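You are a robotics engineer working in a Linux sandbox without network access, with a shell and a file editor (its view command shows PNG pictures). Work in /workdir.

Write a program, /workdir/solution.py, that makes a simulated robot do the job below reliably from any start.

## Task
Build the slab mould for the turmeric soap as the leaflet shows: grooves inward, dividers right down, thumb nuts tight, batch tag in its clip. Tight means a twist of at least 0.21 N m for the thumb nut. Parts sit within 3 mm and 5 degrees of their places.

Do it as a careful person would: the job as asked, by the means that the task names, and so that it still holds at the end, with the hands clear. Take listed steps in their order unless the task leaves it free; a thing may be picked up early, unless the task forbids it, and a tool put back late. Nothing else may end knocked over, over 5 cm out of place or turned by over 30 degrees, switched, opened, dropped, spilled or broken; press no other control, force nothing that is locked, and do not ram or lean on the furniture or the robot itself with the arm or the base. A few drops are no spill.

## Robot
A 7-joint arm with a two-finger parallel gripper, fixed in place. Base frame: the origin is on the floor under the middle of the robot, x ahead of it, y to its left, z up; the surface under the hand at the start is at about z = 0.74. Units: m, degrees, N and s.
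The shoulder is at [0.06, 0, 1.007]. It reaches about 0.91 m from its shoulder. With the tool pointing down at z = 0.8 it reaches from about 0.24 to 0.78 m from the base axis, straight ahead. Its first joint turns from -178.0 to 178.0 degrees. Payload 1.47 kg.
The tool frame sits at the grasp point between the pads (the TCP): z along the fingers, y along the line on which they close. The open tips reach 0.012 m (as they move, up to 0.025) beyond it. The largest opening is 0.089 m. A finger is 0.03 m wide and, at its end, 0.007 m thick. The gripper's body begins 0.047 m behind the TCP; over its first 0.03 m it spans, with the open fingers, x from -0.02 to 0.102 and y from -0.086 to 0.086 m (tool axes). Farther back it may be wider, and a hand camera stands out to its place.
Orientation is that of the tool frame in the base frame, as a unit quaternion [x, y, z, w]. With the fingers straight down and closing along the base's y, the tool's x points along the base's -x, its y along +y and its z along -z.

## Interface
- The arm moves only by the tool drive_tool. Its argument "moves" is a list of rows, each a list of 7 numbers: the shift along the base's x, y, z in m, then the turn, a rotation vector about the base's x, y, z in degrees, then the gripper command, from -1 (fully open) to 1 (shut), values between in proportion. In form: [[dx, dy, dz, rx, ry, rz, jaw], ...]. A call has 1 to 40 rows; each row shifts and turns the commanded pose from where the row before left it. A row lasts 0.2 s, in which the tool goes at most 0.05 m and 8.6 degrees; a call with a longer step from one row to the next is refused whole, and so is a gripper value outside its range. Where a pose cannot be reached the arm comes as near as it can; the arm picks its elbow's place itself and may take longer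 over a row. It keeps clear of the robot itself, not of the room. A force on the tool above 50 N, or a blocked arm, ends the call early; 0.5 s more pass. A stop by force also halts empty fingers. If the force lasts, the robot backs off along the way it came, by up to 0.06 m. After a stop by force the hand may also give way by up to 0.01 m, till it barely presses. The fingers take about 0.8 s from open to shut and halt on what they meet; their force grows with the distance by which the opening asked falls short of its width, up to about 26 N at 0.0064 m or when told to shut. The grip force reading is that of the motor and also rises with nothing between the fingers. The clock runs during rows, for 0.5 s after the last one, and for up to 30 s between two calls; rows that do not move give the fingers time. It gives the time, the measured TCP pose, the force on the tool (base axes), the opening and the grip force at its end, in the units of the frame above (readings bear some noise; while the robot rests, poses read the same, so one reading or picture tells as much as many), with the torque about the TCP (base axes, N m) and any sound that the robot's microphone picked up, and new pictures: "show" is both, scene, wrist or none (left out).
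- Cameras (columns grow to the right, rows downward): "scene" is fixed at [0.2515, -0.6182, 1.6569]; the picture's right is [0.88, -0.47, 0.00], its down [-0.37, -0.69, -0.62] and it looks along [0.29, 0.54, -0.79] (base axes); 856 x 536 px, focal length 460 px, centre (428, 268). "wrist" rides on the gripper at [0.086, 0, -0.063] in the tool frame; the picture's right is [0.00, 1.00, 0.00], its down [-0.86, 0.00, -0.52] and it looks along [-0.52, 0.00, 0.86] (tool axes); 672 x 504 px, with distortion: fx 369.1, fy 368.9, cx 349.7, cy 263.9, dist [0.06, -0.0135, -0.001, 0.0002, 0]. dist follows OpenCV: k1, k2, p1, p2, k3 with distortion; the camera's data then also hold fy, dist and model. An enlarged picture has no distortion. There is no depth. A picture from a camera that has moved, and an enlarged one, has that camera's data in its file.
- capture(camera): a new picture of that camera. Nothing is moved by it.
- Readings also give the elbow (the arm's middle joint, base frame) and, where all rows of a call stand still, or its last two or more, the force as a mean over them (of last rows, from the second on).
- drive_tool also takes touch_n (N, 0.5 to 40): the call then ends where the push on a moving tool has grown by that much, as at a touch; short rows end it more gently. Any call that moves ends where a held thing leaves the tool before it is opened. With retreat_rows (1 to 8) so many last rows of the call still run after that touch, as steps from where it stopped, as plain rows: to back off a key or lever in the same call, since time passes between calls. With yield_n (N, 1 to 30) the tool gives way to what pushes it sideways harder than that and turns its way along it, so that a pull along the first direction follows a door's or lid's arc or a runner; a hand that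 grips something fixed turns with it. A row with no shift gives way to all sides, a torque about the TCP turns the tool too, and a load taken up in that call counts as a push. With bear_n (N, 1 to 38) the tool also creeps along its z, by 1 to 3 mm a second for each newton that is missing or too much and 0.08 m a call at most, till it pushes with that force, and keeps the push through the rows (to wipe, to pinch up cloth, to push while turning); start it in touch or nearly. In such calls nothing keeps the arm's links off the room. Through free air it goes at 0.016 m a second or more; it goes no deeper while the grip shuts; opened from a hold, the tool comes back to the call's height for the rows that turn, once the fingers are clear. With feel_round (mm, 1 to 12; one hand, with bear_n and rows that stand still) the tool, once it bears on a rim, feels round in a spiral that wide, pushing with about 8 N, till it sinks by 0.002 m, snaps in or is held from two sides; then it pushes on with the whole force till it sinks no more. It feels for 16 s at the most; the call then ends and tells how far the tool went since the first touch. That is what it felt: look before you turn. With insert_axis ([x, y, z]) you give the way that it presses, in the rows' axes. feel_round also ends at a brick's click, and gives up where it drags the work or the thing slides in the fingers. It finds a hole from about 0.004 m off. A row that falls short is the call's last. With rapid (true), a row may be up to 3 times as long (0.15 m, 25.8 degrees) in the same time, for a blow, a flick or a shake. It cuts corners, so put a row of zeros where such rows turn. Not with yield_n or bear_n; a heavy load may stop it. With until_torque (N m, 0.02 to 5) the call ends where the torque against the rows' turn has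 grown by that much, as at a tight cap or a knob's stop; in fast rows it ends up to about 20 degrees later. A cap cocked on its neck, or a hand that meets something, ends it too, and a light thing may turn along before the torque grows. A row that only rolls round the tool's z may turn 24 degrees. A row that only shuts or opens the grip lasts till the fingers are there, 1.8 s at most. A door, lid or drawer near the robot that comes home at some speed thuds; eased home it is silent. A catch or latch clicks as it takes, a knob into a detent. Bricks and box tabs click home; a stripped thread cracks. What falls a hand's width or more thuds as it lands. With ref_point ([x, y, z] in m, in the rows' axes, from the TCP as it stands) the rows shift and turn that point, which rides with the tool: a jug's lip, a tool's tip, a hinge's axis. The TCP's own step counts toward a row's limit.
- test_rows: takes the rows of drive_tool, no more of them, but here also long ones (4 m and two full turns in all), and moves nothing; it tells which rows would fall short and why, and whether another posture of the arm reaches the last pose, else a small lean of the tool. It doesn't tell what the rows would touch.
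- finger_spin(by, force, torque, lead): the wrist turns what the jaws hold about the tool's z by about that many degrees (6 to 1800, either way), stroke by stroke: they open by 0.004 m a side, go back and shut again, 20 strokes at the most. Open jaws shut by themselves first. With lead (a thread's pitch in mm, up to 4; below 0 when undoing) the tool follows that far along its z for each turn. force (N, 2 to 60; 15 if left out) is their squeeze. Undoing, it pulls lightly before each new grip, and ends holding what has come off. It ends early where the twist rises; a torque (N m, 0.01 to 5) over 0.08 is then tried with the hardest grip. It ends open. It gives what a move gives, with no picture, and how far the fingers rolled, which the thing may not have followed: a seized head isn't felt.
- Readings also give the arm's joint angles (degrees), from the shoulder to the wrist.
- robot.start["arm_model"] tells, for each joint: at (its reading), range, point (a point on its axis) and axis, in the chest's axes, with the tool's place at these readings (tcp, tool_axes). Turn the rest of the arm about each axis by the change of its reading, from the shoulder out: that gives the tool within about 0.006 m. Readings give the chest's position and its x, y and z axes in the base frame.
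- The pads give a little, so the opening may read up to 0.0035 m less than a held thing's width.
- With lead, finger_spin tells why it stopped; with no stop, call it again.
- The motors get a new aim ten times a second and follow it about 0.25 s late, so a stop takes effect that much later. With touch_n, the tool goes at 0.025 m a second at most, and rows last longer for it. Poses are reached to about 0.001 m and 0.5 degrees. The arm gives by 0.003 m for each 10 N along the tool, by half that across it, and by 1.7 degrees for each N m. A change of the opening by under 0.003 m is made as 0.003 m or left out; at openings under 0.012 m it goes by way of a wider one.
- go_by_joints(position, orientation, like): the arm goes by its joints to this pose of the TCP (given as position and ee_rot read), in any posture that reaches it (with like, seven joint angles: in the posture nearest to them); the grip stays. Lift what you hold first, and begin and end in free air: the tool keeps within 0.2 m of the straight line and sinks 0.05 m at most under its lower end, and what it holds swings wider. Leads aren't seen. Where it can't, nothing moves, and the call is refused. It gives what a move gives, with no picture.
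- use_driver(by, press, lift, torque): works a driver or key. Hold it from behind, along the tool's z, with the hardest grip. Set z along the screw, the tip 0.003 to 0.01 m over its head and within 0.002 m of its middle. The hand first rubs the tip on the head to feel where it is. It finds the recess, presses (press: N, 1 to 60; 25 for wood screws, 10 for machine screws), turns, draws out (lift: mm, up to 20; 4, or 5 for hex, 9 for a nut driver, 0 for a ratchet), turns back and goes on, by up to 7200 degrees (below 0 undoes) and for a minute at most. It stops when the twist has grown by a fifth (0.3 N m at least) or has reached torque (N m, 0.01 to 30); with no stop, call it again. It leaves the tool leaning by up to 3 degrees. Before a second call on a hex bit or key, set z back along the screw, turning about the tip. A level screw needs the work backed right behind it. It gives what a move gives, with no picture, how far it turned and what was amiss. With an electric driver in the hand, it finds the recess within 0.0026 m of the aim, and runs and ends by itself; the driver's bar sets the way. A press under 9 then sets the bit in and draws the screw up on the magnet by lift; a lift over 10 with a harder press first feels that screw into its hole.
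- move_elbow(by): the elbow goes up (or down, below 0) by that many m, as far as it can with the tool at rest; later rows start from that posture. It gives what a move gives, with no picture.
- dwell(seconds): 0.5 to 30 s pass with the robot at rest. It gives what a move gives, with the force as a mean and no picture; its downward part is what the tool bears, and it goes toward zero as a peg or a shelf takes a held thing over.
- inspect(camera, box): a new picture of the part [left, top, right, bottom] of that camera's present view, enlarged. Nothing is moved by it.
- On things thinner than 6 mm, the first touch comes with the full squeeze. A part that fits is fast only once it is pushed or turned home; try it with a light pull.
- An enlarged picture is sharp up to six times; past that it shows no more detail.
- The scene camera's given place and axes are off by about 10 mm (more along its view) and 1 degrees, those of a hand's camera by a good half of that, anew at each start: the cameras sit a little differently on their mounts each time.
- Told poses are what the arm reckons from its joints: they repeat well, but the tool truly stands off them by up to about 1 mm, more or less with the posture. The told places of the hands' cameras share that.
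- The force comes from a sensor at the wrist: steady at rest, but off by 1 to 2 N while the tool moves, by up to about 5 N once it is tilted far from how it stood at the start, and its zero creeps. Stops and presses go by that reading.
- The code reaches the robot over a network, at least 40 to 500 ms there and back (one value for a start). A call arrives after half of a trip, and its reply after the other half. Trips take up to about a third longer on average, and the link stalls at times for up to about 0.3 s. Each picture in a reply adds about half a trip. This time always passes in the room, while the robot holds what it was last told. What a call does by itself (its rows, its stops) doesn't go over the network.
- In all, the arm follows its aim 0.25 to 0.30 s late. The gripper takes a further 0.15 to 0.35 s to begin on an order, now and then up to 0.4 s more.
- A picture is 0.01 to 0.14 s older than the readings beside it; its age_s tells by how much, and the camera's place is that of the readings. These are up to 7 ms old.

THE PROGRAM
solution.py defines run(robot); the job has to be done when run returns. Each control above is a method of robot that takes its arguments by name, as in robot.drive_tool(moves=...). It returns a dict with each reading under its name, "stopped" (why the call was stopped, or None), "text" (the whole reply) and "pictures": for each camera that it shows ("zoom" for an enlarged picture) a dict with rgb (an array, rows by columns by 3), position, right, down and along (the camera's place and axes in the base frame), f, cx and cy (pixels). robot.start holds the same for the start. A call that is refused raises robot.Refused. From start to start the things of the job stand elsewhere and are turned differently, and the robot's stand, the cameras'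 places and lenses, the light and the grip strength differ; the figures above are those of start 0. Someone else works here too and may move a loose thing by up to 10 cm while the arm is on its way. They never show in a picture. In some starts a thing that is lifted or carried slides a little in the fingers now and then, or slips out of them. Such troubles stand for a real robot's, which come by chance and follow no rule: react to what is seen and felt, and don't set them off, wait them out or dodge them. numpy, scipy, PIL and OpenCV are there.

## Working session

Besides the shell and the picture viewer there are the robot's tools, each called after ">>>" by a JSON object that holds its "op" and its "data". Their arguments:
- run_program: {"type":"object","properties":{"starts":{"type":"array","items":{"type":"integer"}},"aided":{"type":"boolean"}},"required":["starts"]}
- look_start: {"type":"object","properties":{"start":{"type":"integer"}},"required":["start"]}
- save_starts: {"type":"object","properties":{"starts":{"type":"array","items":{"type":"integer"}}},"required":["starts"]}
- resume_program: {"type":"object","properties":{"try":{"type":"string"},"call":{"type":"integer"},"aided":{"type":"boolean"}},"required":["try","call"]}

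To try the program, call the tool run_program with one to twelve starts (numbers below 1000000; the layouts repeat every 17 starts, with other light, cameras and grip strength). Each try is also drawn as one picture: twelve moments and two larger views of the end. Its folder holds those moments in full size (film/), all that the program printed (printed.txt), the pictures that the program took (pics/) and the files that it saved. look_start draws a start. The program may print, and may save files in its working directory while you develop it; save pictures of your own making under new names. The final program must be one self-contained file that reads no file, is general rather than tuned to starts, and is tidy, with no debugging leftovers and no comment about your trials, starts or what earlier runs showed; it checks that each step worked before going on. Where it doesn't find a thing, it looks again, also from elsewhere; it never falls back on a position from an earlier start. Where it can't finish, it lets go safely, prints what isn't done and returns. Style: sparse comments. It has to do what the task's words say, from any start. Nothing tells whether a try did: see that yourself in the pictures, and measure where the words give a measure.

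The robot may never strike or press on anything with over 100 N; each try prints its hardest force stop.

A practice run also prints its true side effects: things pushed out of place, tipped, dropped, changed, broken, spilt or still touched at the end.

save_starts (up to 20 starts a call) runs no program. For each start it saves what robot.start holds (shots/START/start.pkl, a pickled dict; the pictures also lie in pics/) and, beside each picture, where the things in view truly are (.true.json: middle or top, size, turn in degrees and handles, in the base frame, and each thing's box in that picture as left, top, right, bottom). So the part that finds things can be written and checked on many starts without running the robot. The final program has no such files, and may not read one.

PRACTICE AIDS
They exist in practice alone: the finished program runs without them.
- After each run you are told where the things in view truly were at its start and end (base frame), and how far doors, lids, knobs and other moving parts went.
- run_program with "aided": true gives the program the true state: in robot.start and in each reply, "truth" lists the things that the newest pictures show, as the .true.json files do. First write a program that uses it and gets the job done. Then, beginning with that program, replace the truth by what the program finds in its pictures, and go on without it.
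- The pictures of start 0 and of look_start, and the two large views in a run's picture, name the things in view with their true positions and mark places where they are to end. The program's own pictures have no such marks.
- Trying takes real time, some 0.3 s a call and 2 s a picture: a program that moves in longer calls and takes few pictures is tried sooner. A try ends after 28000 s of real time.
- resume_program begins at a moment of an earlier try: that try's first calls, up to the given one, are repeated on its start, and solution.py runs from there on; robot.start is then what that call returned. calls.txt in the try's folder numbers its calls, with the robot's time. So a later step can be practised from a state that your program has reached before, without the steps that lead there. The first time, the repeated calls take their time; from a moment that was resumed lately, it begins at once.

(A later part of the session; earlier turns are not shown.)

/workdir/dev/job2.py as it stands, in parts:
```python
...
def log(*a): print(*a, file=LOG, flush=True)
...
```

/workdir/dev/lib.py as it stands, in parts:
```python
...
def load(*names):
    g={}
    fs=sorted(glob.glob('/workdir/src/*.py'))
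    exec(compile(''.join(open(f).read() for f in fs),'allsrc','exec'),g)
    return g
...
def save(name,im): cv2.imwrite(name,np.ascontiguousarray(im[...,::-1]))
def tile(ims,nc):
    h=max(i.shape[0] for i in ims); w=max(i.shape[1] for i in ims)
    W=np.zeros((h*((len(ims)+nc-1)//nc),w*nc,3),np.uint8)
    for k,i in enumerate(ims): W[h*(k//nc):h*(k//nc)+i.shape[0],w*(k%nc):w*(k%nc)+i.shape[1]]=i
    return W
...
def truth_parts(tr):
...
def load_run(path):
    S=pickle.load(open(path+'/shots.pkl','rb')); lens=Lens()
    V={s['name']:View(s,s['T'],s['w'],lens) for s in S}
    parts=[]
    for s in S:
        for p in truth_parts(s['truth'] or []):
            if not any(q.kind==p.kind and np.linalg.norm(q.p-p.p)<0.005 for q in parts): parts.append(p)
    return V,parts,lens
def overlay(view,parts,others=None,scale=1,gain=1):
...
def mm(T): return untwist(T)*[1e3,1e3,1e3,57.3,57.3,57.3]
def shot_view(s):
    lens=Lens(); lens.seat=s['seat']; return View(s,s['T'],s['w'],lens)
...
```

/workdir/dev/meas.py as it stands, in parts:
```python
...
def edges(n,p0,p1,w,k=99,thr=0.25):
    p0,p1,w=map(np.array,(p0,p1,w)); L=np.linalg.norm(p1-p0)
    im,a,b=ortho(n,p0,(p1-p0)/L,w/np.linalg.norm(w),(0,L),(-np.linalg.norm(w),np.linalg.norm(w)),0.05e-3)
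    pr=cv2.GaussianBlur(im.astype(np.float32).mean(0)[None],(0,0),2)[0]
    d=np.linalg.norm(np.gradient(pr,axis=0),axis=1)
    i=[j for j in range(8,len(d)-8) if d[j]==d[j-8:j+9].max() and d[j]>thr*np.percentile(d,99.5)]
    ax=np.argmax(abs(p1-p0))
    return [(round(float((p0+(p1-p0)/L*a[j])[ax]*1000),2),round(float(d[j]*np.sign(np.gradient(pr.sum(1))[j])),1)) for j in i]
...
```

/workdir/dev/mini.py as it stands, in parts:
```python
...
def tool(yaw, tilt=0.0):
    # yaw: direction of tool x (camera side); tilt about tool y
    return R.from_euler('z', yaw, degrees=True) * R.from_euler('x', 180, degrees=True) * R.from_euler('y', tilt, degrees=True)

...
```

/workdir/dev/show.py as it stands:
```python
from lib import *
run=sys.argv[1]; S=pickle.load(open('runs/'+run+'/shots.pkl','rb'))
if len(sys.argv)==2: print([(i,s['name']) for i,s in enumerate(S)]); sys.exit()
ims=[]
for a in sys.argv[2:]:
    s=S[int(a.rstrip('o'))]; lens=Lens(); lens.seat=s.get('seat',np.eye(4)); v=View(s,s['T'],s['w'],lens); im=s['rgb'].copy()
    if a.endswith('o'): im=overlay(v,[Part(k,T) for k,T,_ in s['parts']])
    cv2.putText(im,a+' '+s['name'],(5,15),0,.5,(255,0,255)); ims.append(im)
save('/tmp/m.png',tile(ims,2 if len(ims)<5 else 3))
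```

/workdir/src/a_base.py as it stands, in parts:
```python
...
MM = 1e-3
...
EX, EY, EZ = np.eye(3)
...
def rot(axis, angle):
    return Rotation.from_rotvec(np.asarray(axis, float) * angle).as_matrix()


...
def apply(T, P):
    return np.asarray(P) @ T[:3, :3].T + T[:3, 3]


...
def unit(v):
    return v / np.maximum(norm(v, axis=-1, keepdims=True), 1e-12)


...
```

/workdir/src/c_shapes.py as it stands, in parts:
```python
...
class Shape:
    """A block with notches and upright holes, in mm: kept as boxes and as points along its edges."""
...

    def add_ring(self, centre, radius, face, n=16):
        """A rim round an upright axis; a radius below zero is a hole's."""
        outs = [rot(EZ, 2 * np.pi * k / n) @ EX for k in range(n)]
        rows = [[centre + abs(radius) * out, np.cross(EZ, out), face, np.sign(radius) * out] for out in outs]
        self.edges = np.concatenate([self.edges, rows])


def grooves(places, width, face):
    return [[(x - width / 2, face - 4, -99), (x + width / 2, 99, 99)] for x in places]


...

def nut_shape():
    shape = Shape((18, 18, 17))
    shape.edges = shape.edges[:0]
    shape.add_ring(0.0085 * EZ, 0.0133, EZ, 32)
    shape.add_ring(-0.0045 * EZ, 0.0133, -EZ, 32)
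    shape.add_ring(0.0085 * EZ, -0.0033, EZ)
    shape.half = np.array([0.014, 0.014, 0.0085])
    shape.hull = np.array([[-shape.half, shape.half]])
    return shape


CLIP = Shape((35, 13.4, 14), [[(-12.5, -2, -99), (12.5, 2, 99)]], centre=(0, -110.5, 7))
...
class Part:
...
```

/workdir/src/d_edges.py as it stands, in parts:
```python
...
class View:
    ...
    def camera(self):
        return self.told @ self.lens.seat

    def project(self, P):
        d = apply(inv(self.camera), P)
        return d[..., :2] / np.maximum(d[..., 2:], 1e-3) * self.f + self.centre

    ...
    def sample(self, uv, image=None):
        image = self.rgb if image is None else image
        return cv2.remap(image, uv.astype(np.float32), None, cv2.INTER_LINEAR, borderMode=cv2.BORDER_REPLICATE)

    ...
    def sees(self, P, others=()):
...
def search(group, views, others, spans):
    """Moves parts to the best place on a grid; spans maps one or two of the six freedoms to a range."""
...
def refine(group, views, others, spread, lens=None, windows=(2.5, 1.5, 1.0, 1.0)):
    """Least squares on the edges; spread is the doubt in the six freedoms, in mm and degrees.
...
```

```bash
cd /workdir && for d in runs/012_*; do echo "== $d"; awk '/^#/{k=$0} /STOP|DROP|SLIP|MOVED|EMPTY|STUCK|TROUBLE|Error/{print substr(k,1,16) " | " substr($0,1,200)}' $d/log.txt | cut -c1-230; done
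```

```text
== runs/012_start34
== runs/012_start35
# batch tag [ 37 |  in hand 0.71 [-0.6 -0.4 -0.2 -0.   0.3 -0.1] 0.83 [ 6.2 -0.2  3.6 -0.  -2.6 -0.5] SLIP
== runs/012_start36
== runs/012_start39
== runs/012_start42
# long wall [620 | TROUBLE out of reach
# clamp bar [585 | MOVED? [([0.585, 0.257, 0.754], -90.0, 0), ([0.621, 0.14, 0.816], -92.0, 2)]
== runs/012_start46
# long wall [535 | STUCK
# long wall [543 | TROUBLE out of reach
# short wall [ 6 |  in hand 0.71 [ 0.1 -0.1 -0.1  0.  -0.   0.1] 0.89 [ 0.   0.5 -0.1  0.  -0.  -0.1] SLIP
# short wall [ 6 |  in hand 0.45 [-1.  -0.4  0.   0.   0.   0.1] 0.89 [-0.3  0.1 -6.1 -0.  -0.6  0.1] SLIP
# cross divider  | STUCK
# thumb nut [ 44 | EMPTY GRIP
# thumb nut [ 44 | MOVED? [([0.513, -0.233, 0.756], -121.0, 0), ([0.424, -0.239, 0.756], -91.0, 0)]
== runs/012_start47
# cross divider  |   STOP at lift 29.800000000000047
# cross divider  | DROPPED cross divider hand [ 556.5 -153.   824.3] [([0.496, 0.092, 0.785], 3.0, 0), ([0.493, 0.135, 0.785], 3.0, 0), ([0.557, -0.153, 0.773], 3.0, 0), ([0.559, -0.193, 0.773], 3.0, 0)]
# thumb nut [ 39 | MOVED? [([0.589, 0.031, 0.836], -53.0, 0), ([0.437, -0.062, 0.756], 119.0, 0)]
# thumb nut [589 | TROUBLE out of reach
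# batch tag [ 39 | MOVED? [([0.432, -0.242, 0.789], 3.0, 2)]
== runs/012_start52
== runs/012_start56
== runs/012_start59
# long wall [620 | TROUBLE out of reach
# short wall [ 6 |  in hand 0.56 [ 2.3  0.1  0.4 -0.  -0.3 -0.3] 0.69 [ 1.   0.1  2.3  0.  -2.3 -0.9] SLIP
# clamp bar [585 | MOVED? [([0.584, 0.258, 0.754], -89.0, 0), ([0.622, 0.14, 0.816], -93.0, 4)]
== runs/012_start63
# long wall [535 | STUCK
# long wall [535 | TROUBLE stuck
== runs/012_start64
# short wall [ 5 |  in hand 0.39 [-1.9 -0.4 -0.2  0.  -0.   0. ] 0.52 [ -0.5   1.4 -12.4  -0.   -2.5   0.2] SLIP
# short wall [ 5 | STUCK
```

```bash
cd /workdir && head -32 runs/012_start63/log.txt | cut -c1-170; echo; grep -n -A22 '^# long wall' runs/012_start46/log.txt | head -24 | cut -c1-170 | tail -16
```

```text
cal [  0.68 732.  ] seat [-2.8  -9.39 -5.   -3.24  1.1   0.18] base [-0.16 -0.16 -8.2  -0.03 -0.81  0.24] 16
     [ 0.04  0.56 -0.31  0.    0.    0.36]
     [-0.13 -0.03 -1.51 -0.    0.   -0.11]
     [ 0.69  0.5  -0.06 -0.    0.   -0.39]
     [-0.5  -0.42  2.33  0.    0.    0.03]
     [-0.02  0.1   0.24  0.    0.   -0.05]
# long wall [535. 438. 773.]
 plan place 0 pitch 0 cost 1.49
 pre [  0.58 209.  ] [-5.71 -1.96 -0.13  0.    0.   -0.11]
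  gripped   42 e [-0.2  0.5  1.5 -0.2  0.  -0.1] F [ 0.23  0.84 -0.15] M [ 0.01 -0.06 -0.04] w18.0 
  lifted    45 e [-0.7 -0.1  1.6 -0.1  0.  -0.1] F [ 0.   -0.04  2.09] M [-0.02 -0.03 -0.  ] w18.0 
  hover     49 e [ 0.2 -0.5  1.5  0.2 -0.1 -0.2] F [-0.11  0.31  2.31] M [ 0.04  0.03 -0.01] w18.0 
 in hand 0.35 [ 0.5 -0.4 -0.1  0.  -0.   0. ] 0.38 [  4.9  -0.2 -11.9   0.   -4.8  -0.2] 
 mould [ 0.73 38.  ] [ 1.91  1.    0.02  0.01 -0.   -0.29]
  settled 1 [-0.24 -0.68  0.26 -0.02  0.14 -0.16]
  entry [-0.41 -0.44  0.29 -0.02 -0.    0.04] z 7.7 stopped in row 5: the force on
  entry [-0.54  0.03  2.89  0.03 -0.24  0.24] z 7.6 
  entry [-2.22 -0.27  7.16  0.1   0.12  0.01] z 7.4 
  entry [-0.55 -0.23  7.63  0.03  0.12  0.  ] z 7.2 
  insert    69 e [ 1.   0.1 -3.7  0.1 -0.1 -0.5] F [-0.08 -0.    1.6 ] M [ 0.01  0.1  -0.02] w18.0 stopped in row 3: the force on the
   left 79.5
  insert    72 e [ 0.6  1.  -3.8 -0.  -0.  -0.4] F [-0.27 -0.62  0.1 ] M [ 0.04  0.03 -0.01] w18.0 stopped in row 3: the force on the
   left 79.6
  insert    76 e [ 0.5  0.3 -3.6 -0.1 -0.1 -0.4] F [-0.46 -0.83 -0.39] M [ 0.05  0.16 -0.05] w18.0 stopped in row 3: the force on the
   left 79.4
STUCK
TROUBLE stuck
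Traceback (most recent call last):
  File "solution.py", line 821, in run
    job.build(list(PLACES))
    ~~~~~~~~~^^^^^^^^^^^^^^
  File "solution.py", line 801, in build

15-  settled 1 [ 0.23 -0.14 -0.29 -0.16  0.08 -0.04]
16-  entry [ 0.21  0.01  0.11  0.01 -0.04 -0.01] z -3.4 
17-  insert    56 e [-0.8 -0.2 -0.1  0.   0.1 -0.1] F [-0.39 -0.12  0.3 ] M [ 0.03 -0.02  0.01] w18.0 stopped in row 16: the force on th
18-   left 4.5
19-  insert    58 e [-0.6 -0.8 -0.1 -0.2  0.1 -0.1] F [-0.07 -0.5  -0.3 ] M [ 0.02  0.18 -0.07] w18.0 stopped in row 3: the force on the
20-   left 4.5
21-  insert    62 e [-0.5 -0.7  0.  -0.2  0.1 -0.1] F [-0.29 -0.22 -0.1 ] M [0.01 0.06 0.01] w18.0 stopped in row 3: the force on the
22-   left 4.4
23-STUCK
24- over [  0.89 567.  ] [ 0.19  0.14 -0.2   0.04 -0.01 -0.04]
25-    lw(-0.4,-0.6,-0.0|0.91)
26:# long wall [543. 578. 770.]
27-TROUBLE out of reach
28-# short wall [ 602. -357.  773.]
29- plan place 0 pitch 0 cost 0.57
30- pre [  0.92 111.  ] [-0.33 -0.28 -0.05  0.    0.   -0.17]
```

```bash
cd /workdir && for s in 59 64 36; do echo == $s; awk '/^# thumb/{f=1} /^# batch/{f=0} f' runs/012_start$s/log.txt | grep -v -E 'settled|^   [a-z][a-z]\(|over|hover|mould' | cut -c1-150 | head -22; done
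```

```text
== 59
# thumb nut [ 518. -222.  756.]
 plan place 0 pitch 0 cost 0.39
 pre [ 0.82 61.  ] [-0.34  0.06 -0.03  0.    0.   -0.  ]
  gripped  492 e [ 0.1 -0.5 -1.  -0.  -0.1  0.2] F [ 0.44  0.81 -0.31] M [ 0.12 -0.07 -0.  ] w27.9 
  lifted   494 e [ 0.2 -0.1 -0.9 -0.  -0.1  0.2] F [0.25 0.6  0.11] M [ 0.12 -0.01  0.01] w27.9 
 in hand 0.72 [-1.2 -0.5  0.5  0.  -0.   0. ] 0.77 [-0.7 -0.2  1.   0.  -2.2  0. ] 
  on stud  508 e [ 1.1 -0.5 -0.1  0.2  0.   0.2] F [-0.67  0.53 -0.71] M [0.09 0.1  0.  ] w27.9 stopped in row 8: the force on the
   left 9.7
  spin left 6.8 [  1.13  -0.42  -6.82  -0.17  -0.13 -39.83] -16.9 'chest axes: [[1.0, 0.0, 0.0], [0.0, 1.0, 0.0], [0.0, 0.0, 1.0]]\nfingers rolled: 14
   .4|0.97) cd(1.1,-0.7,-0.4|0.96) cd(1.0,-0.9,-0.3|0.97) cd(0.9,-0.1,-0.4|0.97) tn(-1.1,0.4,-0.0|0.28)
# thumb nut [ 470. -272.  756.]
 plan place 1 pitch 0 cost 0.26
 pre [ 0.82 61.  ] [-0.36  0.72 -0.03  0.    0.   -0.  ]
  gripped  549 e [ 0.9  0.1  0.2 -0.1  0.  -0.2] F [0.64 0.44 0.24] M [ 0.03 -0.09 -0.  ] w27.9 
  lifted   551 e [ 0.2 -0.   0.4 -0.1  0.  -0.2] F [ 0.49  0.71 -0.16] M [ 0.1  -0.05  0.01] w27.9 
 in hand 0.65 [-0.5 -0.4  0.3 -0.  -0.  -0. ] 0.67 [ 1.1 -0.3  1.7  0.  -3.   0. ] 
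  on stud  566 e [ 1.1 -0.7  0.   0.   0.  -0.1] F [-0.19  0.21  0.1 ] M [0.02 0.01 0.  ] w27.9 stopped in row 8: the force on the
   left 10.2
  spin left 6.8 [  1.01   0.26  -6.75   0.02   0.1  -29.88] -9.7 'chest axes: [[1.0, 0.0, 0.0], [0.0, 1.0, 0.0], [0.0, 0.0, 1.0]]\nheard: thud\nfinger
   -0.4|0.96) cd(1.1,-0.8,-0.2|0.98) cd(1.0,-0.1,-0.4|0.97) tn(-1.1,0.9,0.0|0.22) tn(-0.2,0.1,0.0|0.32)
== 64
# thumb nut [435. -74. 756.]
 plan place 2 pitch 0 cost 0.35
 pre [ 0.74 60.  ] [-0.19  0.18 -0.04  0.    0.    0.  ]
  gripped  510 e [ 0.4 -0.5 -0.4 -0.1  0.1  0.1] F [-0.39 -0.   -0.05] M [0.01 0.04 0.  ] w28.1 
  lifted   512 e [ 0.8 -0.6 -0.2 -0.1  0.1  0.1] F [-0.26  0.11  0.27] M [0.01 0.04 0.01] w28.1 
 in hand 0.58 [-1.  -0.7  0.3  0.  -0.1 -0. ] 0.62 [-0.3 -0.4  0.7  0.  -3.3  0. ] 
  on stud  525 e [ 0.4  0.9 -0.1 -0.2 -0.  -0.2] F [-1.02  0.34 -0.1 ] M [0.02 0.11 0.  ] w28.1 stopped in row 7: the force on the
   left 10.6
  spin left 7.1 [  0.05   0.95  -7.13  -0.15  -0.01 -19.96] -11.9 'chest axes: [[1.0, 0.0, 0.0], [0.0, 1.0, 0.0], [0.0, 0.0, 1.0]]\nfingers rolled: 16
   0.8,0.0|0.98) cd(0.1,0.3,0.3|0.99) cd(0.0,-0.1,0.1|0.98) cd(-0.9,0.6,0.2|0.95) tn(0.3,0.0,-0.0|0.25)
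# thumb nut [ 397. -125.  756.]
 plan place 3 pitch 0 cost 0.16
 pre [ 0.76 60.  ] [ 0.58  0.67 -0.04  0.    0.    0.  ]
  gripped  564 e [-0.6 -0.   0.5  0.1  0.2  0.3] F [-0.19  0.2  -0.04] M [0.04 0.02 0.  ] w28.1 
  lifted   566 e [-0.4  0.   0.1  0.2  0.3  0.3] F [-0.34 -0.11  0.33] M [-0.01  0.04 -0.  ] w28.1 
 in hand 0.66 [ 0.2  0.  -0.2 -0.   0.  -0. ] 0.70 [ 0.2  0.1 -0.3 -0.   2.6  0.6] 
  on stud  578 e [-1.   0.3 -0.   0.2  0.3 -0.2] F [-0.31  0.18 -0.4 ] M [-0.01  0.06  0.01] w28.1 stopped in row 8: the force on the
   left 5.5
  spin left 4.7 [  -0.03    0.32   -4.71    0.1     0.37 -179.77] 166.5 'chest axes: [[1.0, 0.0, 0.0], [0.0, 1.0, 0.0], [0.0, 0.0, 1.0]]\nfingers roll
  resync   605 e [ -21.8   91.7   11.4   30.5   -8.5 -119.1] F [ 0.2  -0.1   0.02] M [-0.02 -0.03 -0.  ] w6.0 
   ,0.4|0.97) cd(-1.0,-0.2,0.2|0.98) cd(-1.7,0.5,0.4|0.83) tn(-0.2,-0.3,0.1|0.18) tn(-0.4,0.1,0.1|0.46)
== 36
# thumb nut [ 466. -232.  756.]
 plan place 1 pitch 0 cost 0.24
 pre [ 0.75 61.  ] [-0.91 -0.03 -0.04  0.    0.    0.  ]
  gripped  477 e [-0.2 -1.  -0.2  0.1 -0.1  0.1] F [ 0.05  0.18 -0.68] M [ 0.02  0.01 -0.  ] w28.1 
  lifted   480 e [ 0.3 -0.7  0.   0.1 -0.1  0.1] F [ 0.05  0.26 -0.39] M [ 0.04 -0.02 -0.  ] w28.1 
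 in hand 0.62 [-1.2 -0.  -0.2  0.  -0.  -0. ] 0.65 [-0.8 -0.4 -0.5  0.  -5.2  0. ] 
  on stud  492 e [ 0.4  0.1 -0.   0.1 -0.2 -0.1] F [-0.22  0.39 -0.4 ] M [ 0.05 -0.01 -0.  ] w28.1 stopped in row 7: the force on the
   left 9.1
  spin left 8.9 [-0.08 -0.31 -8.86  0.07 -0.48 -0.05] 12.4 'chest axes: [[1.0, 0.0, 0.0], [0.0, 1.0, 0.0], [0.0, 0.0, 1.0]]\nfingers rolled: 360.0\nst
   .2|0.99) cd(-0.2,-0.1,0.2|0.98) cd(0.2,-1.1,0.1|0.99) cd(-0.5,-0.8,-0.1|0.94) tn(-0.8,0.6,-0.0|0.53)
# thumb nut [ 371. -262.  751.]
 plan place 0 pitch 0 cost 0.32
 pre [ 0.47 61.  ] [ 0.41  2.13  0.01  0.    0.   -0.  ]
  gripped  538 e [-0.   0.2 -0.1  0.2 -0.   0.4] F [ 0.34 -0.04 -1.24] M [ 0.04 -0.04  0.  ] w30.0 
  lifted   540 e [-0.3 -0.   0.1  0.2 -0.   0.4] F [ 0.18  0.24 -0.26] M [ 0.01 -0.06  0.  ] w30.0 
 in hand 0.43 [-2.7 -0.1 -0.  -0.   0.   0. ] 0.40 [ 0.8  0.1 -0.7 -0.  -6.5 -0. ] 
  on stud  553 e [ 0.8  0.2  0.   0.3  0.5 -0. ] F [ 2.25 -0.8  -0.98] M [ 0.06  0.06 -0.  ] w30.0 stopped in row 7: the force on the
   left 11.9
  spin left 8.3 [  0.08  -0.69  -8.26  -0.08  -0.07 -39.7 ] -24.4 'chest axes: [[1.0, 0.0, 0.0], [0.0, 1.0, 0.0], [0.0, 0.0, 1.0]]\nheard: thud, thud,
   0.3|0.93) cd(0.3,-1.1,0.1|0.99) cd(-0.5,-0.8,-0.1|0.96) tn(-1.1,1.4,-0.0|0.53) tn(1.0,-0.3,0.0|0.34)
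```

```bash
cd /workdir && for d in runs/012_*; do head -1 $d/log.txt | cut -c1-140; done; python dev/show.py 012_start63 0 1 2 3 4 5 && python -c "
import cv2; im=cv2.imread('/tmp/m.png'); cv2.imwrite('/tmp/m.png',cv2.resize(im,None,fx=.6,fy=.6,interpolation=cv2.INTER_AREA))"
```

```text
cal [  0.92 704.  ] seat [-2.63  2.17  8.87  0.35 -0.31  0.36] base [0.08 0.46 0.6  0.01 0.12 0.25] 16
cal [  0.95 719.  ] seat [ 2.04 -0.51 -2.54  0.49 -0.23 -0.1 ] base [-0.64 -0.38  0.55 -0.08  0.05 -0.14] 16
cal [  0.94 714.  ] seat [-0.52  1.87  5.6   0.06  0.08  0.73] base [-0.63 -0.28  0.49 -0.02 -0.02 -0.42] 16
cal [  0.92 713.  ] seat [ 2.83  0.38  4.39 -0.31  0.14  0.02] base [ 0.13 -0.45  0.38 -0.12  0.11  0.45] 16
cal [  0.95 715.  ] seat [-0.23  3.3   1.4  -0.2   0.18 -0.14] base [ 0.29 -0.24 -0.    0.05 -0.01 -0.28] 16
cal [  0.93 716.  ] seat [0.94 0.01 4.19 0.17 0.02 0.53] base [-0.36  0.1   0.5   0.    0.03  0.25] 16
cal [  0.94 713.  ] seat [ 3.55  1.98  8.3   0.27 -0.03  0.22] base [ 0.69 -0.37 -0.48 -0.05 -0.08  0.08] 16
cal [  0.92 710.  ] seat [1.48 5.03 4.57 0.35 0.27 0.29] base [-0.55  0.27  1.06  0.04 -0.02 -0.12] 16
cal [  0.95 720.  ] seat [ 0.27  4.45 -2.59 -0.01  0.45  0.52] base [-0.42 -0.61  0.09  0.03  0.12  0.43] 16
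cal [  0.9 723. ] seat [ 1.22 -0.93 -3.45  0.2  -0.27  0.3 ] base [ 0.02  0.74  1.52  0.14 -0.04 -0.39] 16
cal [  0.68 732.  ] seat [-2.8  -9.39 -5.   -3.24  1.1   0.18] base [-0.16 -0.16 -8.2  -0.03 -0.81  0.24] 16
cal [  0.95 719.  ] seat [ 3.84  0.88  2.36  0.05 -0.35  0.39] base [-0.26  0.39  0.52 -0.07 -0.03 -0.03] 16
```

View /tmp/m.png

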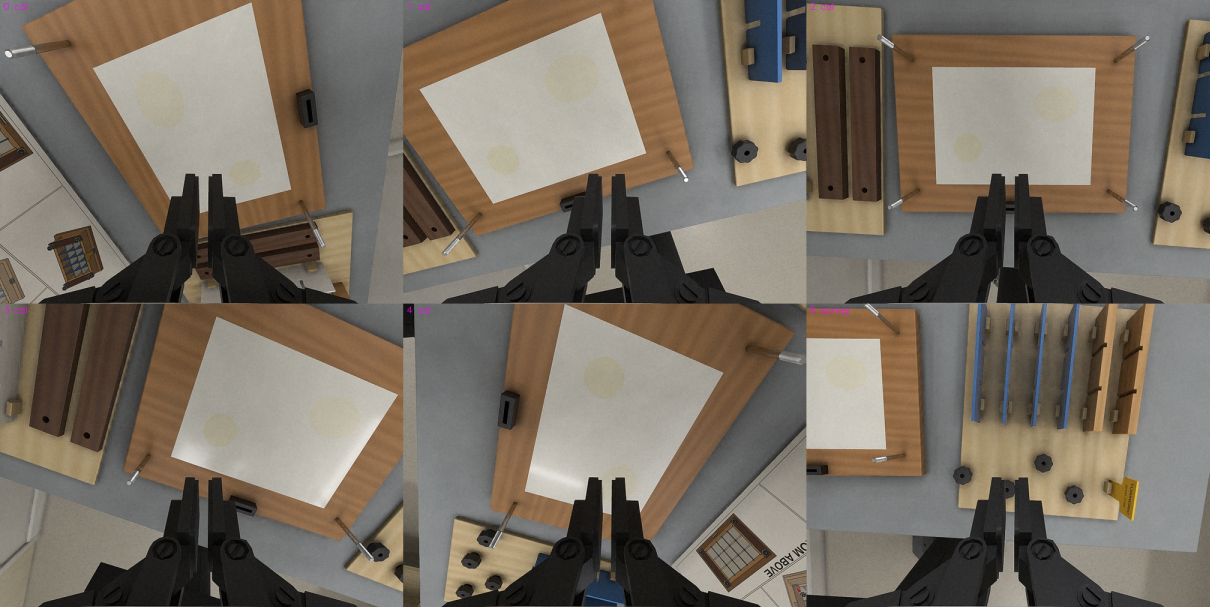

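```bash
cd /workdir && awk '/^# cross/{n++} n>=3' runs/012_start47/log.txt | grep -v -E 'settled|^   [a-z.,0-9]|mould' | cut -c1-150 | grep -v -E 'entry|insert|left|target|in hand' | head -42; python - <<'E'
import pickle
S=pickle.load(open('/workdir/runs/012_start47/shots.pkl','rb'))
for i,s in enumerate(S):
    t=[(x['name'][:9],x['centre'][:2]) for x in s['truth'] or [] if 'short parts' in x['name'] or 'tag' in x['name']]
    if t and i>25: print(i,s['name'],t)
E
```

```text
# cross divider [ 556. -153.  773.]
 plan place 1 pitch 0 cost 0.36
 pre [ 0.88 98.  ] [-0.15  0.63 -0.06  0.    0.   -0.02]
  gripped  342 e [ 0.5  0.1  0.2  0.2  0.  -0.2] F [-0.12 -0.63 -0.69] M [-0.09  0.03 -0.02] w4.0 
  lifted   344 e [ 0.7  0.7 -0.3  0.2  0.  -0.2] F [-0.46 -0.18  0.02] M [-0.02  0.04 -0.01] w0.0 stopped in row 6: the held thing l
  STOP at lift 29.800000000000047
DROPPED cross divider hand [ 556.5 -153.   824.3] [([0.496, 0.092, 0.785], 3.0, 0), ([0.493, 0.135, 0.785], 3.0, 0), ([0.557, -0.153, 0.773], 3.0, 0),
# cross divider [ 559. -194.  773.]
 plan place 0 pitch 0 cost 0.43
 pre [ 0.93 98.  ] [-0.95  0.65 -0.06  0.    0.    0.03]
  gripped  354 e [-0.6 -0.  -0.3  0.2  0.  -0.2] F [-0.34  0.16 -0.11] M [ 0.04  0.05 -0.02] w4.0 
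  lifted   356 e [-0.1  0.1  0.   0.2  0.  -0.2] F [-0.26 -0.13  0.42] M [-0.02 -0.01  0.  ] w4.0 
  hover    361 e [-0.6 -1.1 -0.1  0.2  0.  -0.1] F [-0.37  0.23  0.45] M [ 0.03  0.1  -0.02] w4.0 
 over [   0.9 1780. ] [ 0.07  0.65 -0.47 -0.    0.01  0.01]
   -0.0|0.93) sw(-0.2,-0.2,0.0|0.91) cd(0.0,0.5,-0.4|0.98) cd(0.2,-0.2,-0.2|0.97) cd(0.1,0.2,-0.2|0.94)
# clamp bar [504. 386. 754.]
 plan place 0 pitch 0 cost 0.65
 pre [ 0.82 75.  ] [ 0.1  -0.65 -0.06  0.    0.    0.13]
  gripped  391 e [ 0.  -0.8 -1.3  0.2  0.   0. ] F [-0.52 -0.37 -2.86] M [ 0.12  0.14 -0.04] w34.1 
  lifted   393 e [-0.1 -0.1  0.2  0.  -0.1  0. ] F [-0.28  0.03  0.73] M [-0.02  0.03 -0.01] w34.1 
  hover    396 e [-0.3 -0.1  0.4 -0.3  0.1  0. ] F [-0.51  0.07  0.64] M [ 0.03  0.09 -0.01] w34.1 
 over [   0.93 1779.  ] [-0.02  0.27 -0.24  0.02 -0.02  0.06]
# clamp bar [500. 434. 754.]
 plan place 1 pitch 0 cost 0.72
 pre [ 0.94 75.  ] [-0.13 -3.27 -0.26  0.    0.    0.82]
  gripped  424 e [-0.1  0.  -0.1 -0.   0.2 -0.2] F [-0.64  0.14 -0.73] M [ 0.06  0.18 -0.02] w34.1 
  lifted   426 e [-0.3 -0.2  0.2 -0.   0.1 -0.2] F [-0.   -0.06  0.07] M [-0.01 -0.02 -0.01] w34.1 
  hover    430 e [-0.7 -0.  -0.5 -0.1  0.1  0.1] F [-0.39 -0.06  0.33] M [-0.01  0.04 -0.01] w34.1 
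 over [   0.94 1710.  ] [ 0.44  0.77 -0.07  0.02 -0.01 -0.03]
# thumb nut [435. -74. 756.]
 plan place 2 pitch 0 cost 0.35
 pre [ 0.8 60. ] [-0.8  -0.13 -0.02  0.    0.    0.  ]
  gripped  458 e [-0.5 -0.1 -0.3  0.1  0.2  0.2] F [-0.51  0.1  -0.42] M [ 0.03  0.05 -0.02] w27.9 
  lifted   460 e [-0.6 -0.2 -0.1  0.1  0.1  0.2] F [-0.29  0.31 -0.  ] M [ 0.04  0.03 -0.  ] w27.9 
  hover    463 e [-0.1 -0.9  0.1 -0.   0.   0.1] F [-0.39  0.27  0.03] M [0.07 0.09 0.  ] w27.9 
  on stud  472 e [-0.1 -0.6 -0.1 -0.  -0.   0.3] F [-1.   -0.05 -0.2 ] M [-0.    0.05  0.  ] w27.9 stopped in row 7: the force on the
  resync   497 e [ 102.1  104.5   64.4   32.3   -7.5 -135.2] F [ 0.63 -0.71 -0.45] M [-0.11 -0.07  0.  ] w5.2 
 over [  0.92 889.  ] [0.19 1.25 1.13 0.01 0.05 0.07]
# thumb nut [ 397. -125.  756.]
 plan place 3 pitch 0 cost 0.16
  resync   504 e [ 142.6   66.5   20.7   32.1   -8.  -135. ] F [ 0.53 -0.9   0.11] M [-0.14 -0.07 -0.01] w40.0 
MOVED? [([0.589, 0.031, 0.836], -53.0, 0), ([0.437, -0.062, 0.756], 119.0, 0)]
26 overview [('batch tag', [0.398, -0.292])]
27 pre cross divider [('batch tag', [0.398, -0.292])]
28 hover cross divider [('batch tag', [0.398, -0.292])]
29 overview [('batch tag', [0.398, -0.292])]
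30 pre cross divider [('batch tag', [0.398, -0.292])]
31 dropped [('batch tag', [0.398, -0.292])]
32 pre cross divider [('batch tag', [0.398, -0.292])]
33 hover cross divider [('batch tag', [0.398, -0.292])]
34 overview [('batch tag', [0.398, -0.292])]
35 pre clamp bar [('batch tag', [0.398, -0.292])]
36 hover clamp bar [('batch tag', [0.398, -0.292])]
37 overview [('batch tag', [0.398, -0.292])]
38 pre clamp bar [('batch tag', [0.398, -0.292])]
39 hover clamp bar [('batch tag', [0.398, -0.292])]
40 overview [('batch tag', [0.398, -0.292])]
41 pre thumb nut [('batch tag', [0.398, -0.292])]
42 hover thumb nut [('batch tag', [0.398, -0.292])]
43 spun [('batch tag', [0.398, -0.292])]
44 overview [('batch tag', [0.398, -0.292])]
45 pre thumb nut [('batch tag', [0.432, -0.242])]
46 pre batch tag [('batch tag', [0.432, -0.242])]
47 pre batch tag [('batch tag', [0.432, -0.242])]
48 hover batch tag [('batch tag', [0.383, 0.152])]
49 overview [('batch tag', [0.386, 0.153])]
```

```bash
cd /workdir && grep -n -E 'finger_spin' runs/012_start47/calls.txt | cut -c1-200; sed -n '/finger_spin/,+9p' runs/012_start47/calls.txt | cut -c1-260 | head -12; grep spin runs/012_start47/log.txt | cut -c1-600;  grep spin runs/012_start64/log.txt | cut -c1-600; python - <<'E'
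import pickle
S=pickle.load(open('/workdir/runs/012_start47/shots.pkl','rb'))
for s in S[42:47]: print(s['name'],s['j'])
s=pickle.load(open('/workdir/shots/0/start.pkl','rb')); print(s['arm_model']['range'])
E
```

```text
248:248 490.9 s finger_spin
248 490.9 s finger_spin
249 491.1 s inspect
250 492.5 s drive_tool
251 493.6 s drive_tool
252 497.3 s drive_tool
253 499.0 s drive_tool
254 499.2 s inspect
255 503.6 s drive_tool
256 504.7 s drive_tool
257 509.2 s go_by_joints
  spin left 9.8 [  -0.94    0.21   -9.81   -0.01    0.47 -179.52] 169.7 'chest axes: [[1.0, 0.0, 0.0], [0.0, 1.0, 0.0], [0.0, 0.0, 1.0]]\nfingers rolled: 360.0\nstrokes: 3' None ['mean force', 'fingers rolled', 'strokes']
  spin left 7.1 [  0.05   0.95  -7.13  -0.15  -0.01 -19.96] -11.9 'chest axes: [[1.0, 0.0, 0.0], [0.0, 1.0, 0.0], [0.0, 0.0, 1.0]]\nfingers rolled: 160.0\nstrokes: 2\nstopped: the grip shut on nothing' the grip shut on nothing ['mean force', 'fingers rolled', 'strokes']
  spin left 4.7 [  -0.03    0.32   -4.71    0.1     0.37 -179.77] 166.5 'chest axes: [[1.0, 0.0, 0.0], [0.0, 1.0, 0.0], [0.0, 0.0, 1.0]]\nfingers rolled: 360.0\nstrokes: 3' None ['mean force', 'fingers rolled', 'strokes']
hover thumb nut [5.0, 16.4, -1.9, 111.3, 0.5, 52.3, -0.1]
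spun [34.4, 21.1, -34.1, 112.1, 15.2, 51.2, 169.7]
overview [57.8, 99.9, -125.5, 104.3, 91.6, 131.5, 175.2]
pre thumb nut [-18.2, -10.5, -2.1, 149.0, -0.6, 41.4, -6.8]
pre batch tag [-24.7, -0.4, -16.0, 127.1, -0.4, 53.4, -43.6]
[[-175.0, 175.0], [-116.0, 118.0], [-175.0, 175.0], [-3.0, 181.0], [-175.0, 175.0], [-95.0, 178.0], [-175.0, 175.0]]
```

```bash
cd /workdir
cat > dev/t9.py <<'E'
from lib import *
def feats(v,cast):
    l=np.log(cv2.GaussianBlur(v.rgb,(3,3),.7)+4)-cast
    return l[...,0]-l[...,1],l[...,2]-l[...,1],l.mean(-1)
def ramp(x,a,b): return np.clip((x-a)/(b-a),0,1)
CAL=pickle.load(open('dev/cal.pkl','rb'))
ims=[]
for st,names in ((17,'l1 r0'),(21,'l0 h0'),(26,'l1 r1'),(28,'h2 r0'),(19,'l1 r1'),(24,'l1 h1')):
    V,parts,lens=load_run('runs/007_start%d'%st); lens.seat,B=CAL[st]
    v=V['c2']; g=np.random.default_rng(0).uniform(-1,1,(300,3))
    def col(P): return np.median(np.log(v.sample(v.project(P[v.sees(P)])[None])[0]+4),0)
    cast=col(apply(B,g*[.1,.07,0])); wood=col(apply(B,g*[.15,.012,0]+[0,.1,0]))-cast
    k=(wood[0]-wood[2])/.6
    hs=[V[n] for n in ('h0','h1','h2')]
    l=np.log(np.vstack([h.rgb[:300:4,::4].reshape(-1,3) for h in hs])+4); m=np.median(l-l[:,1:2],0)
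    print(st,np.exp(cast).round(),round(k,2),'greyworld-cast',m-(cast-cast[1]))
    for n in names.split():
        u,w,L=feats(V[n],cast); u/=k; w/=k
        M=dict(wood=ramp(u,.14,.19)*ramp(-w-u,0,.05)*ramp(w,-.8,-.65),bar=ramp(u,.08,.14)*ramp(w+u,-.02,.03),blue=ramp(w-u,.25,.4),yellow=ramp(-w,.65,.8),
               white=ramp(np.hypot(u,w),.12,.07)*ramp(L,-.42,-.2),dark=ramp(np.hypot(u,w-.04),.16,.1)*ramp(L,-.95,-1.2))
        C=dict(wood=(255,128,0),bar=(200,0,200),blue=(0,80,255),yellow=(255,255,0),white=(255,255,255),dark=(0,255,0))
        im=sum(M[c][...,None]*np.array(C[c]) for c in M)+V[n].rgb*.25
        ims.append(cv2.resize(np.clip(im,0,255).astype(np.uint8),None,fx=.55,fy=.55,interpolation=cv2.INTER_AREA))
save('/tmp/m.png',tile(ims,4))
E
python dev/t9.py
```

```text
17 [227. 225. 214.] 1.02 greyworld-cast [0.01 0.   0.01]
21 [240. 233. 220.] 1.0 greyworld-cast [0.   0.   0.02]
26 [214. 206. 196.] 1.01 greyworld-cast [-0.    0.    0.04]
28 [237. 217. 194.] 1.02 greyworld-cast [0.01 0.   0.  ]
19 [242. 232. 220.] 1.01 greyworld-cast [0.01 0.   0.01]
24 [205. 199. 186.] 1.04 greyworld-cast [ 0.02  0.   -0.  ]
```

View /tmp/m.png

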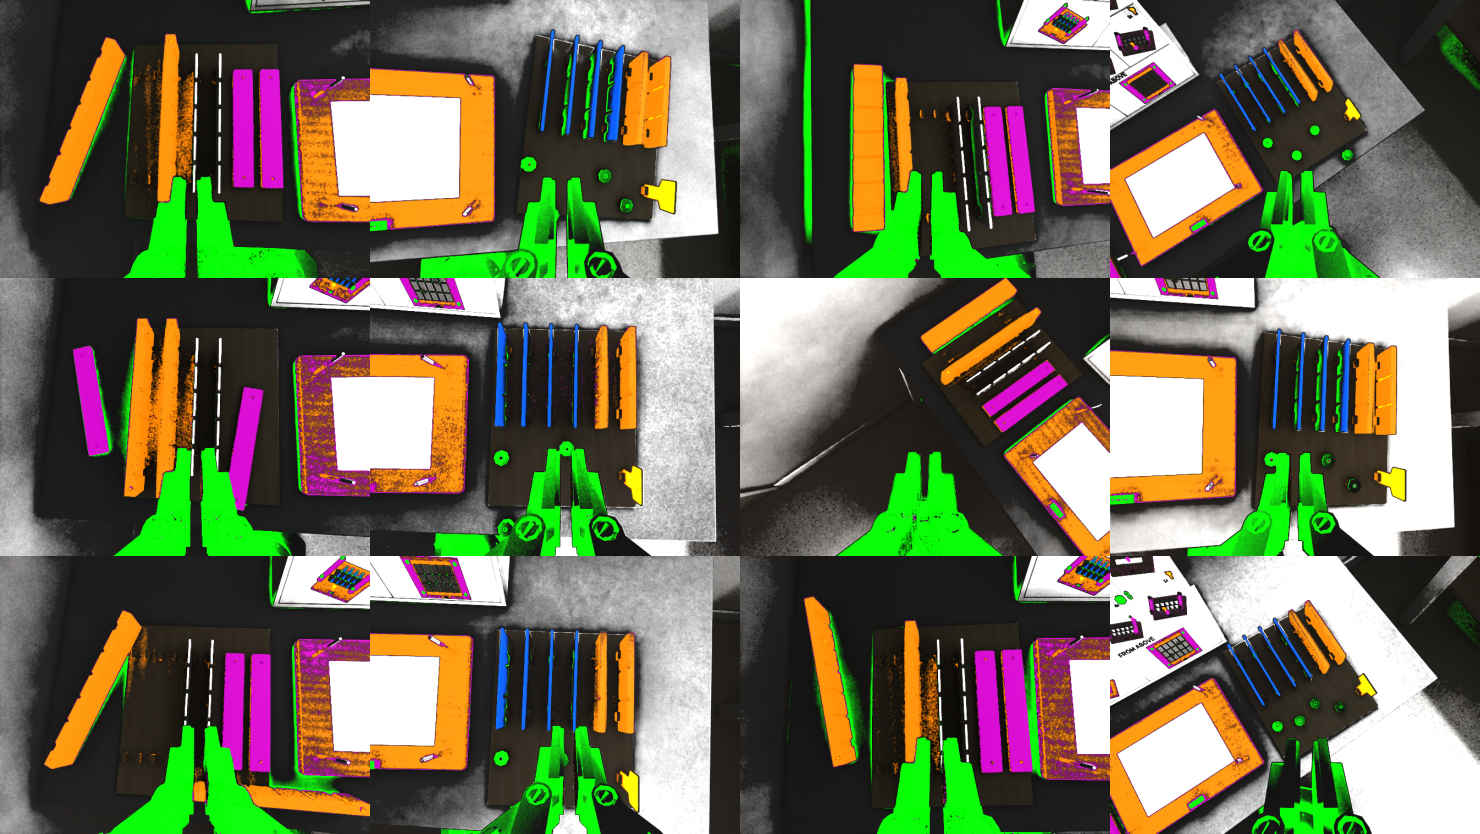

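```bash
cd /workdir && python - <<'E'
s=open('src/c_shapes.py').read()
old=s[s.index("    def add_ring("):s.index("def grooves(")]
new='''    def add_ring(self, centre, radius, face, n=16, lobes=0.0):
        """A rim round an upright axis; a radius below zero is a hole's."""
        rows = []
        for angle in 2 * np.pi * np.arange(n) / n:
            ray, r = rot(EZ, angle) @ EX, abs(radius) + lobes * np.cos(8 * angle)
            along = unit(r * np.cross(EZ, ray) - 8 * lobes * np.sin(8 * angle) * ray)
            rows.append([centre + r * ray, along, face, np.sign(radius) * np.cross(along, EZ)])
        self.edges = np.concatenate([self.edges, rows])


'''
s=s.replace(old,new)
old=s[s.index("def nut_shape("):s.index("CLIP = ")]
new='''def nut_shape(r=0.01315, lobes=0.00085, neck=-0.0035, collar=0.007, rounding=0.0008, hole=0.0033):
    shape = Shape((28, 28, 17))
    shape.edges, shape.rounding = shape.edges[:0], rounding
    shape.add_ring(0.0085 * EZ, r, EZ, 48, lobes)
    shape.add_ring(neck * EZ, r, -EZ, 48, lobes)
    shape.add_ring(-0.0085 * EZ, collar, -EZ)
    for side in (-1, 1):
        shape.add_ring(side * 0.0085 * EZ, -hole, side * EZ)
    shape.boxes = np.array([[(-x, -y, z), (x, y, 8.5)] for x, y, z in
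                            ((11, 4.5, -3), (4.5, 11, -3), (8.5, 8.5, -3), (4.5, 4.5, -8.5))]) * MM
    return shape


'''
s=s.replace(old,new)
open('src/c_shapes.py','w').write(s)
E
cat > dev/t10.py <<'E'
from lib import *
import glob
cases=[]
for d in sorted(glob.glob('runs/012_*')):
    if d.endswith('63'): continue
    for s in pickle.load(open(d+'/shots.pkl','rb')):
        if s['name']=='pre thumb nut':
            v=shot_view(s)
            for p in truth_parts(s['truth']):
                if p.kind=='thumb nut' and not p.tilt and norm(p.p-v.camera[:3,3])<.23 and v.sees(p.p[None]+[0,0,.01])[0]: cases.append((v,p.T.copy()))
cases=cases[::2]; print(len(cases))
def ev(**k):
    sh=nut_shape(**k); out=[]
    for v,T in cases:
        p=Part('thumb nut',T.copy(),sh); q=refine([p],[v],[],[2,2,.2,0,0,5]); out.append([q[0],*mm(inv(T)@p.T)[[2,5]],*((p.p-T[:3,3])@v.tool[:3,:2]*1e3)])
    return np.mean(out,0)
best=dict(r=0.01315, lobes=0.00085, neck=-0.0035, collar=0.007, rounding=0.0008, hole=.0033)
print(ev(**best))
for it in range(2):
  for key,d in (('r',.0002),('lobes',.00015),('neck',.001),('rounding',.0003),('hole',.0002)):
    vals=[best[key]+d*i for i in (-2,-1,0,1,2)]; sc=[ev(**{**best,key:x})[0] for x in vals]; best[key]=vals[int(np.argmax(sc))]; print(key,np.array(vals)*1e3,np.round(sc,3))
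print(best,ev(**best))
ims=[]
for v,T in cases[:6]:
    p=Part('thumb nut',T.copy(),nut_shape(**best)); refine([p],[v],[],[2,2,.2,0,0,5]); c=(v.project(p.p)*3).astype(int); im=np.pad(overlay(v,[p],scale=3,gain=1.5),((130,130),(130,130),(0,0))); ims.append(im[c[1]:c[1]+260,c[0]:c[0]+260])
# clip
cl=[]
for st in (17,19,20,21,24,26,28,32):
    V,parts,lens=load_run('runs/007_start%d'%st); lens.seat,B=pickle.load(open('dev/cal.pkl','rb'))[st]
    p=Part('clip',B.copy(),CLIP); vs=[V['c%d'%i] for i in range(5)]; search([p],vs,[],{1:.003,2:.003}); q=refine([p],vs,[],[2,2,2,0,0,0]); print(np.round(q,2),mm(inv(B)@p.T))
for v in vs[:4]:
    c=(v.project(apply(B,[0,-.11,.007]))*3).astype(int); im=np.pad(overlay(v,[p],scale=3,gain=1.5),((130,130),(130,130),(0,0))); ims.append(im[max(0,c[1]):c[1]+260,max(0,c[0]):c[0]+260])
save('/tmp/m.png',tile(ims,5))
E
python dev/t10.py
```

```text
17
[ 0.83  0.02  0.22 -0.33 -0.1 ]
r [12.75 12.95 13.15 13.35 13.55] [0.75 0.79 0.83 0.84 0.81]
lobes [0.55 0.7  0.85 1.   1.15] [0.87 0.87 0.84 0.81 0.77]
neck [-5.5 -4.5 -3.5 -2.5 -1.5] [0.77 0.82 0.87 0.85 0.79]
rounding [0.2 0.5 0.8 1.1 1.4] [0.84 0.86 0.87 0.86 0.84]
hole [2.9 3.1 3.3 3.5 3.7] [0.89 0.9  0.87 0.83 0.8 ]
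r [12.95 13.15 13.35 13.55 13.75] [0.83 0.88 0.9  0.85 0.77]
lobes [0.25 0.4  0.55 0.7  0.85] [0.85 0.88 0.9  0.9  0.87]
neck [-5.5 -4.5 -3.5 -2.5 -1.5] [0.8  0.85 0.9  0.87 0.81]
rounding [0.2 0.5 0.8 1.1 1.4] [0.85 0.88 0.9  0.9  0.87]
hole [2.7 2.9 3.1 3.3 3.5] [0.87 0.89 0.9  0.87 0.83]
{'r': 0.01335, 'lobes': 0.0005499999999999999, 'neck': -0.0035, 'collar': 0.007, 'rounding': 0.0008, 'hole': 0.0031} [ 0.9  -0.02  0.13 -0.4  -0.14]
[  0.86 419.  ] [-0.11  0.55 -0.68  0.    0.    0.  ]
[  0.88 422.  ] [ 0.32  0.6  -0.38  0.    0.   -0.  ]
[  0.82 423.  ] [-0.29  0.71 -0.61  0.    0.   -0.  ]
[  0.88 413.  ] [-0.24  0.65 -0.16  0.    0.   -0.  ]
[  0.8 423. ] [ 0.62  0.29 -0.3   0.    0.   -0.  ]
[  0.9 418. ] [ 0.36  0.6  -0.15  0.    0.   -0.  ]
[  0.86 416.  ] [ 0.15  0.7  -0.52  0.    0.    0.  ]
[  0.86 418.  ] [-0.15  0.64 -0.21  0.    0.    0.  ]
```

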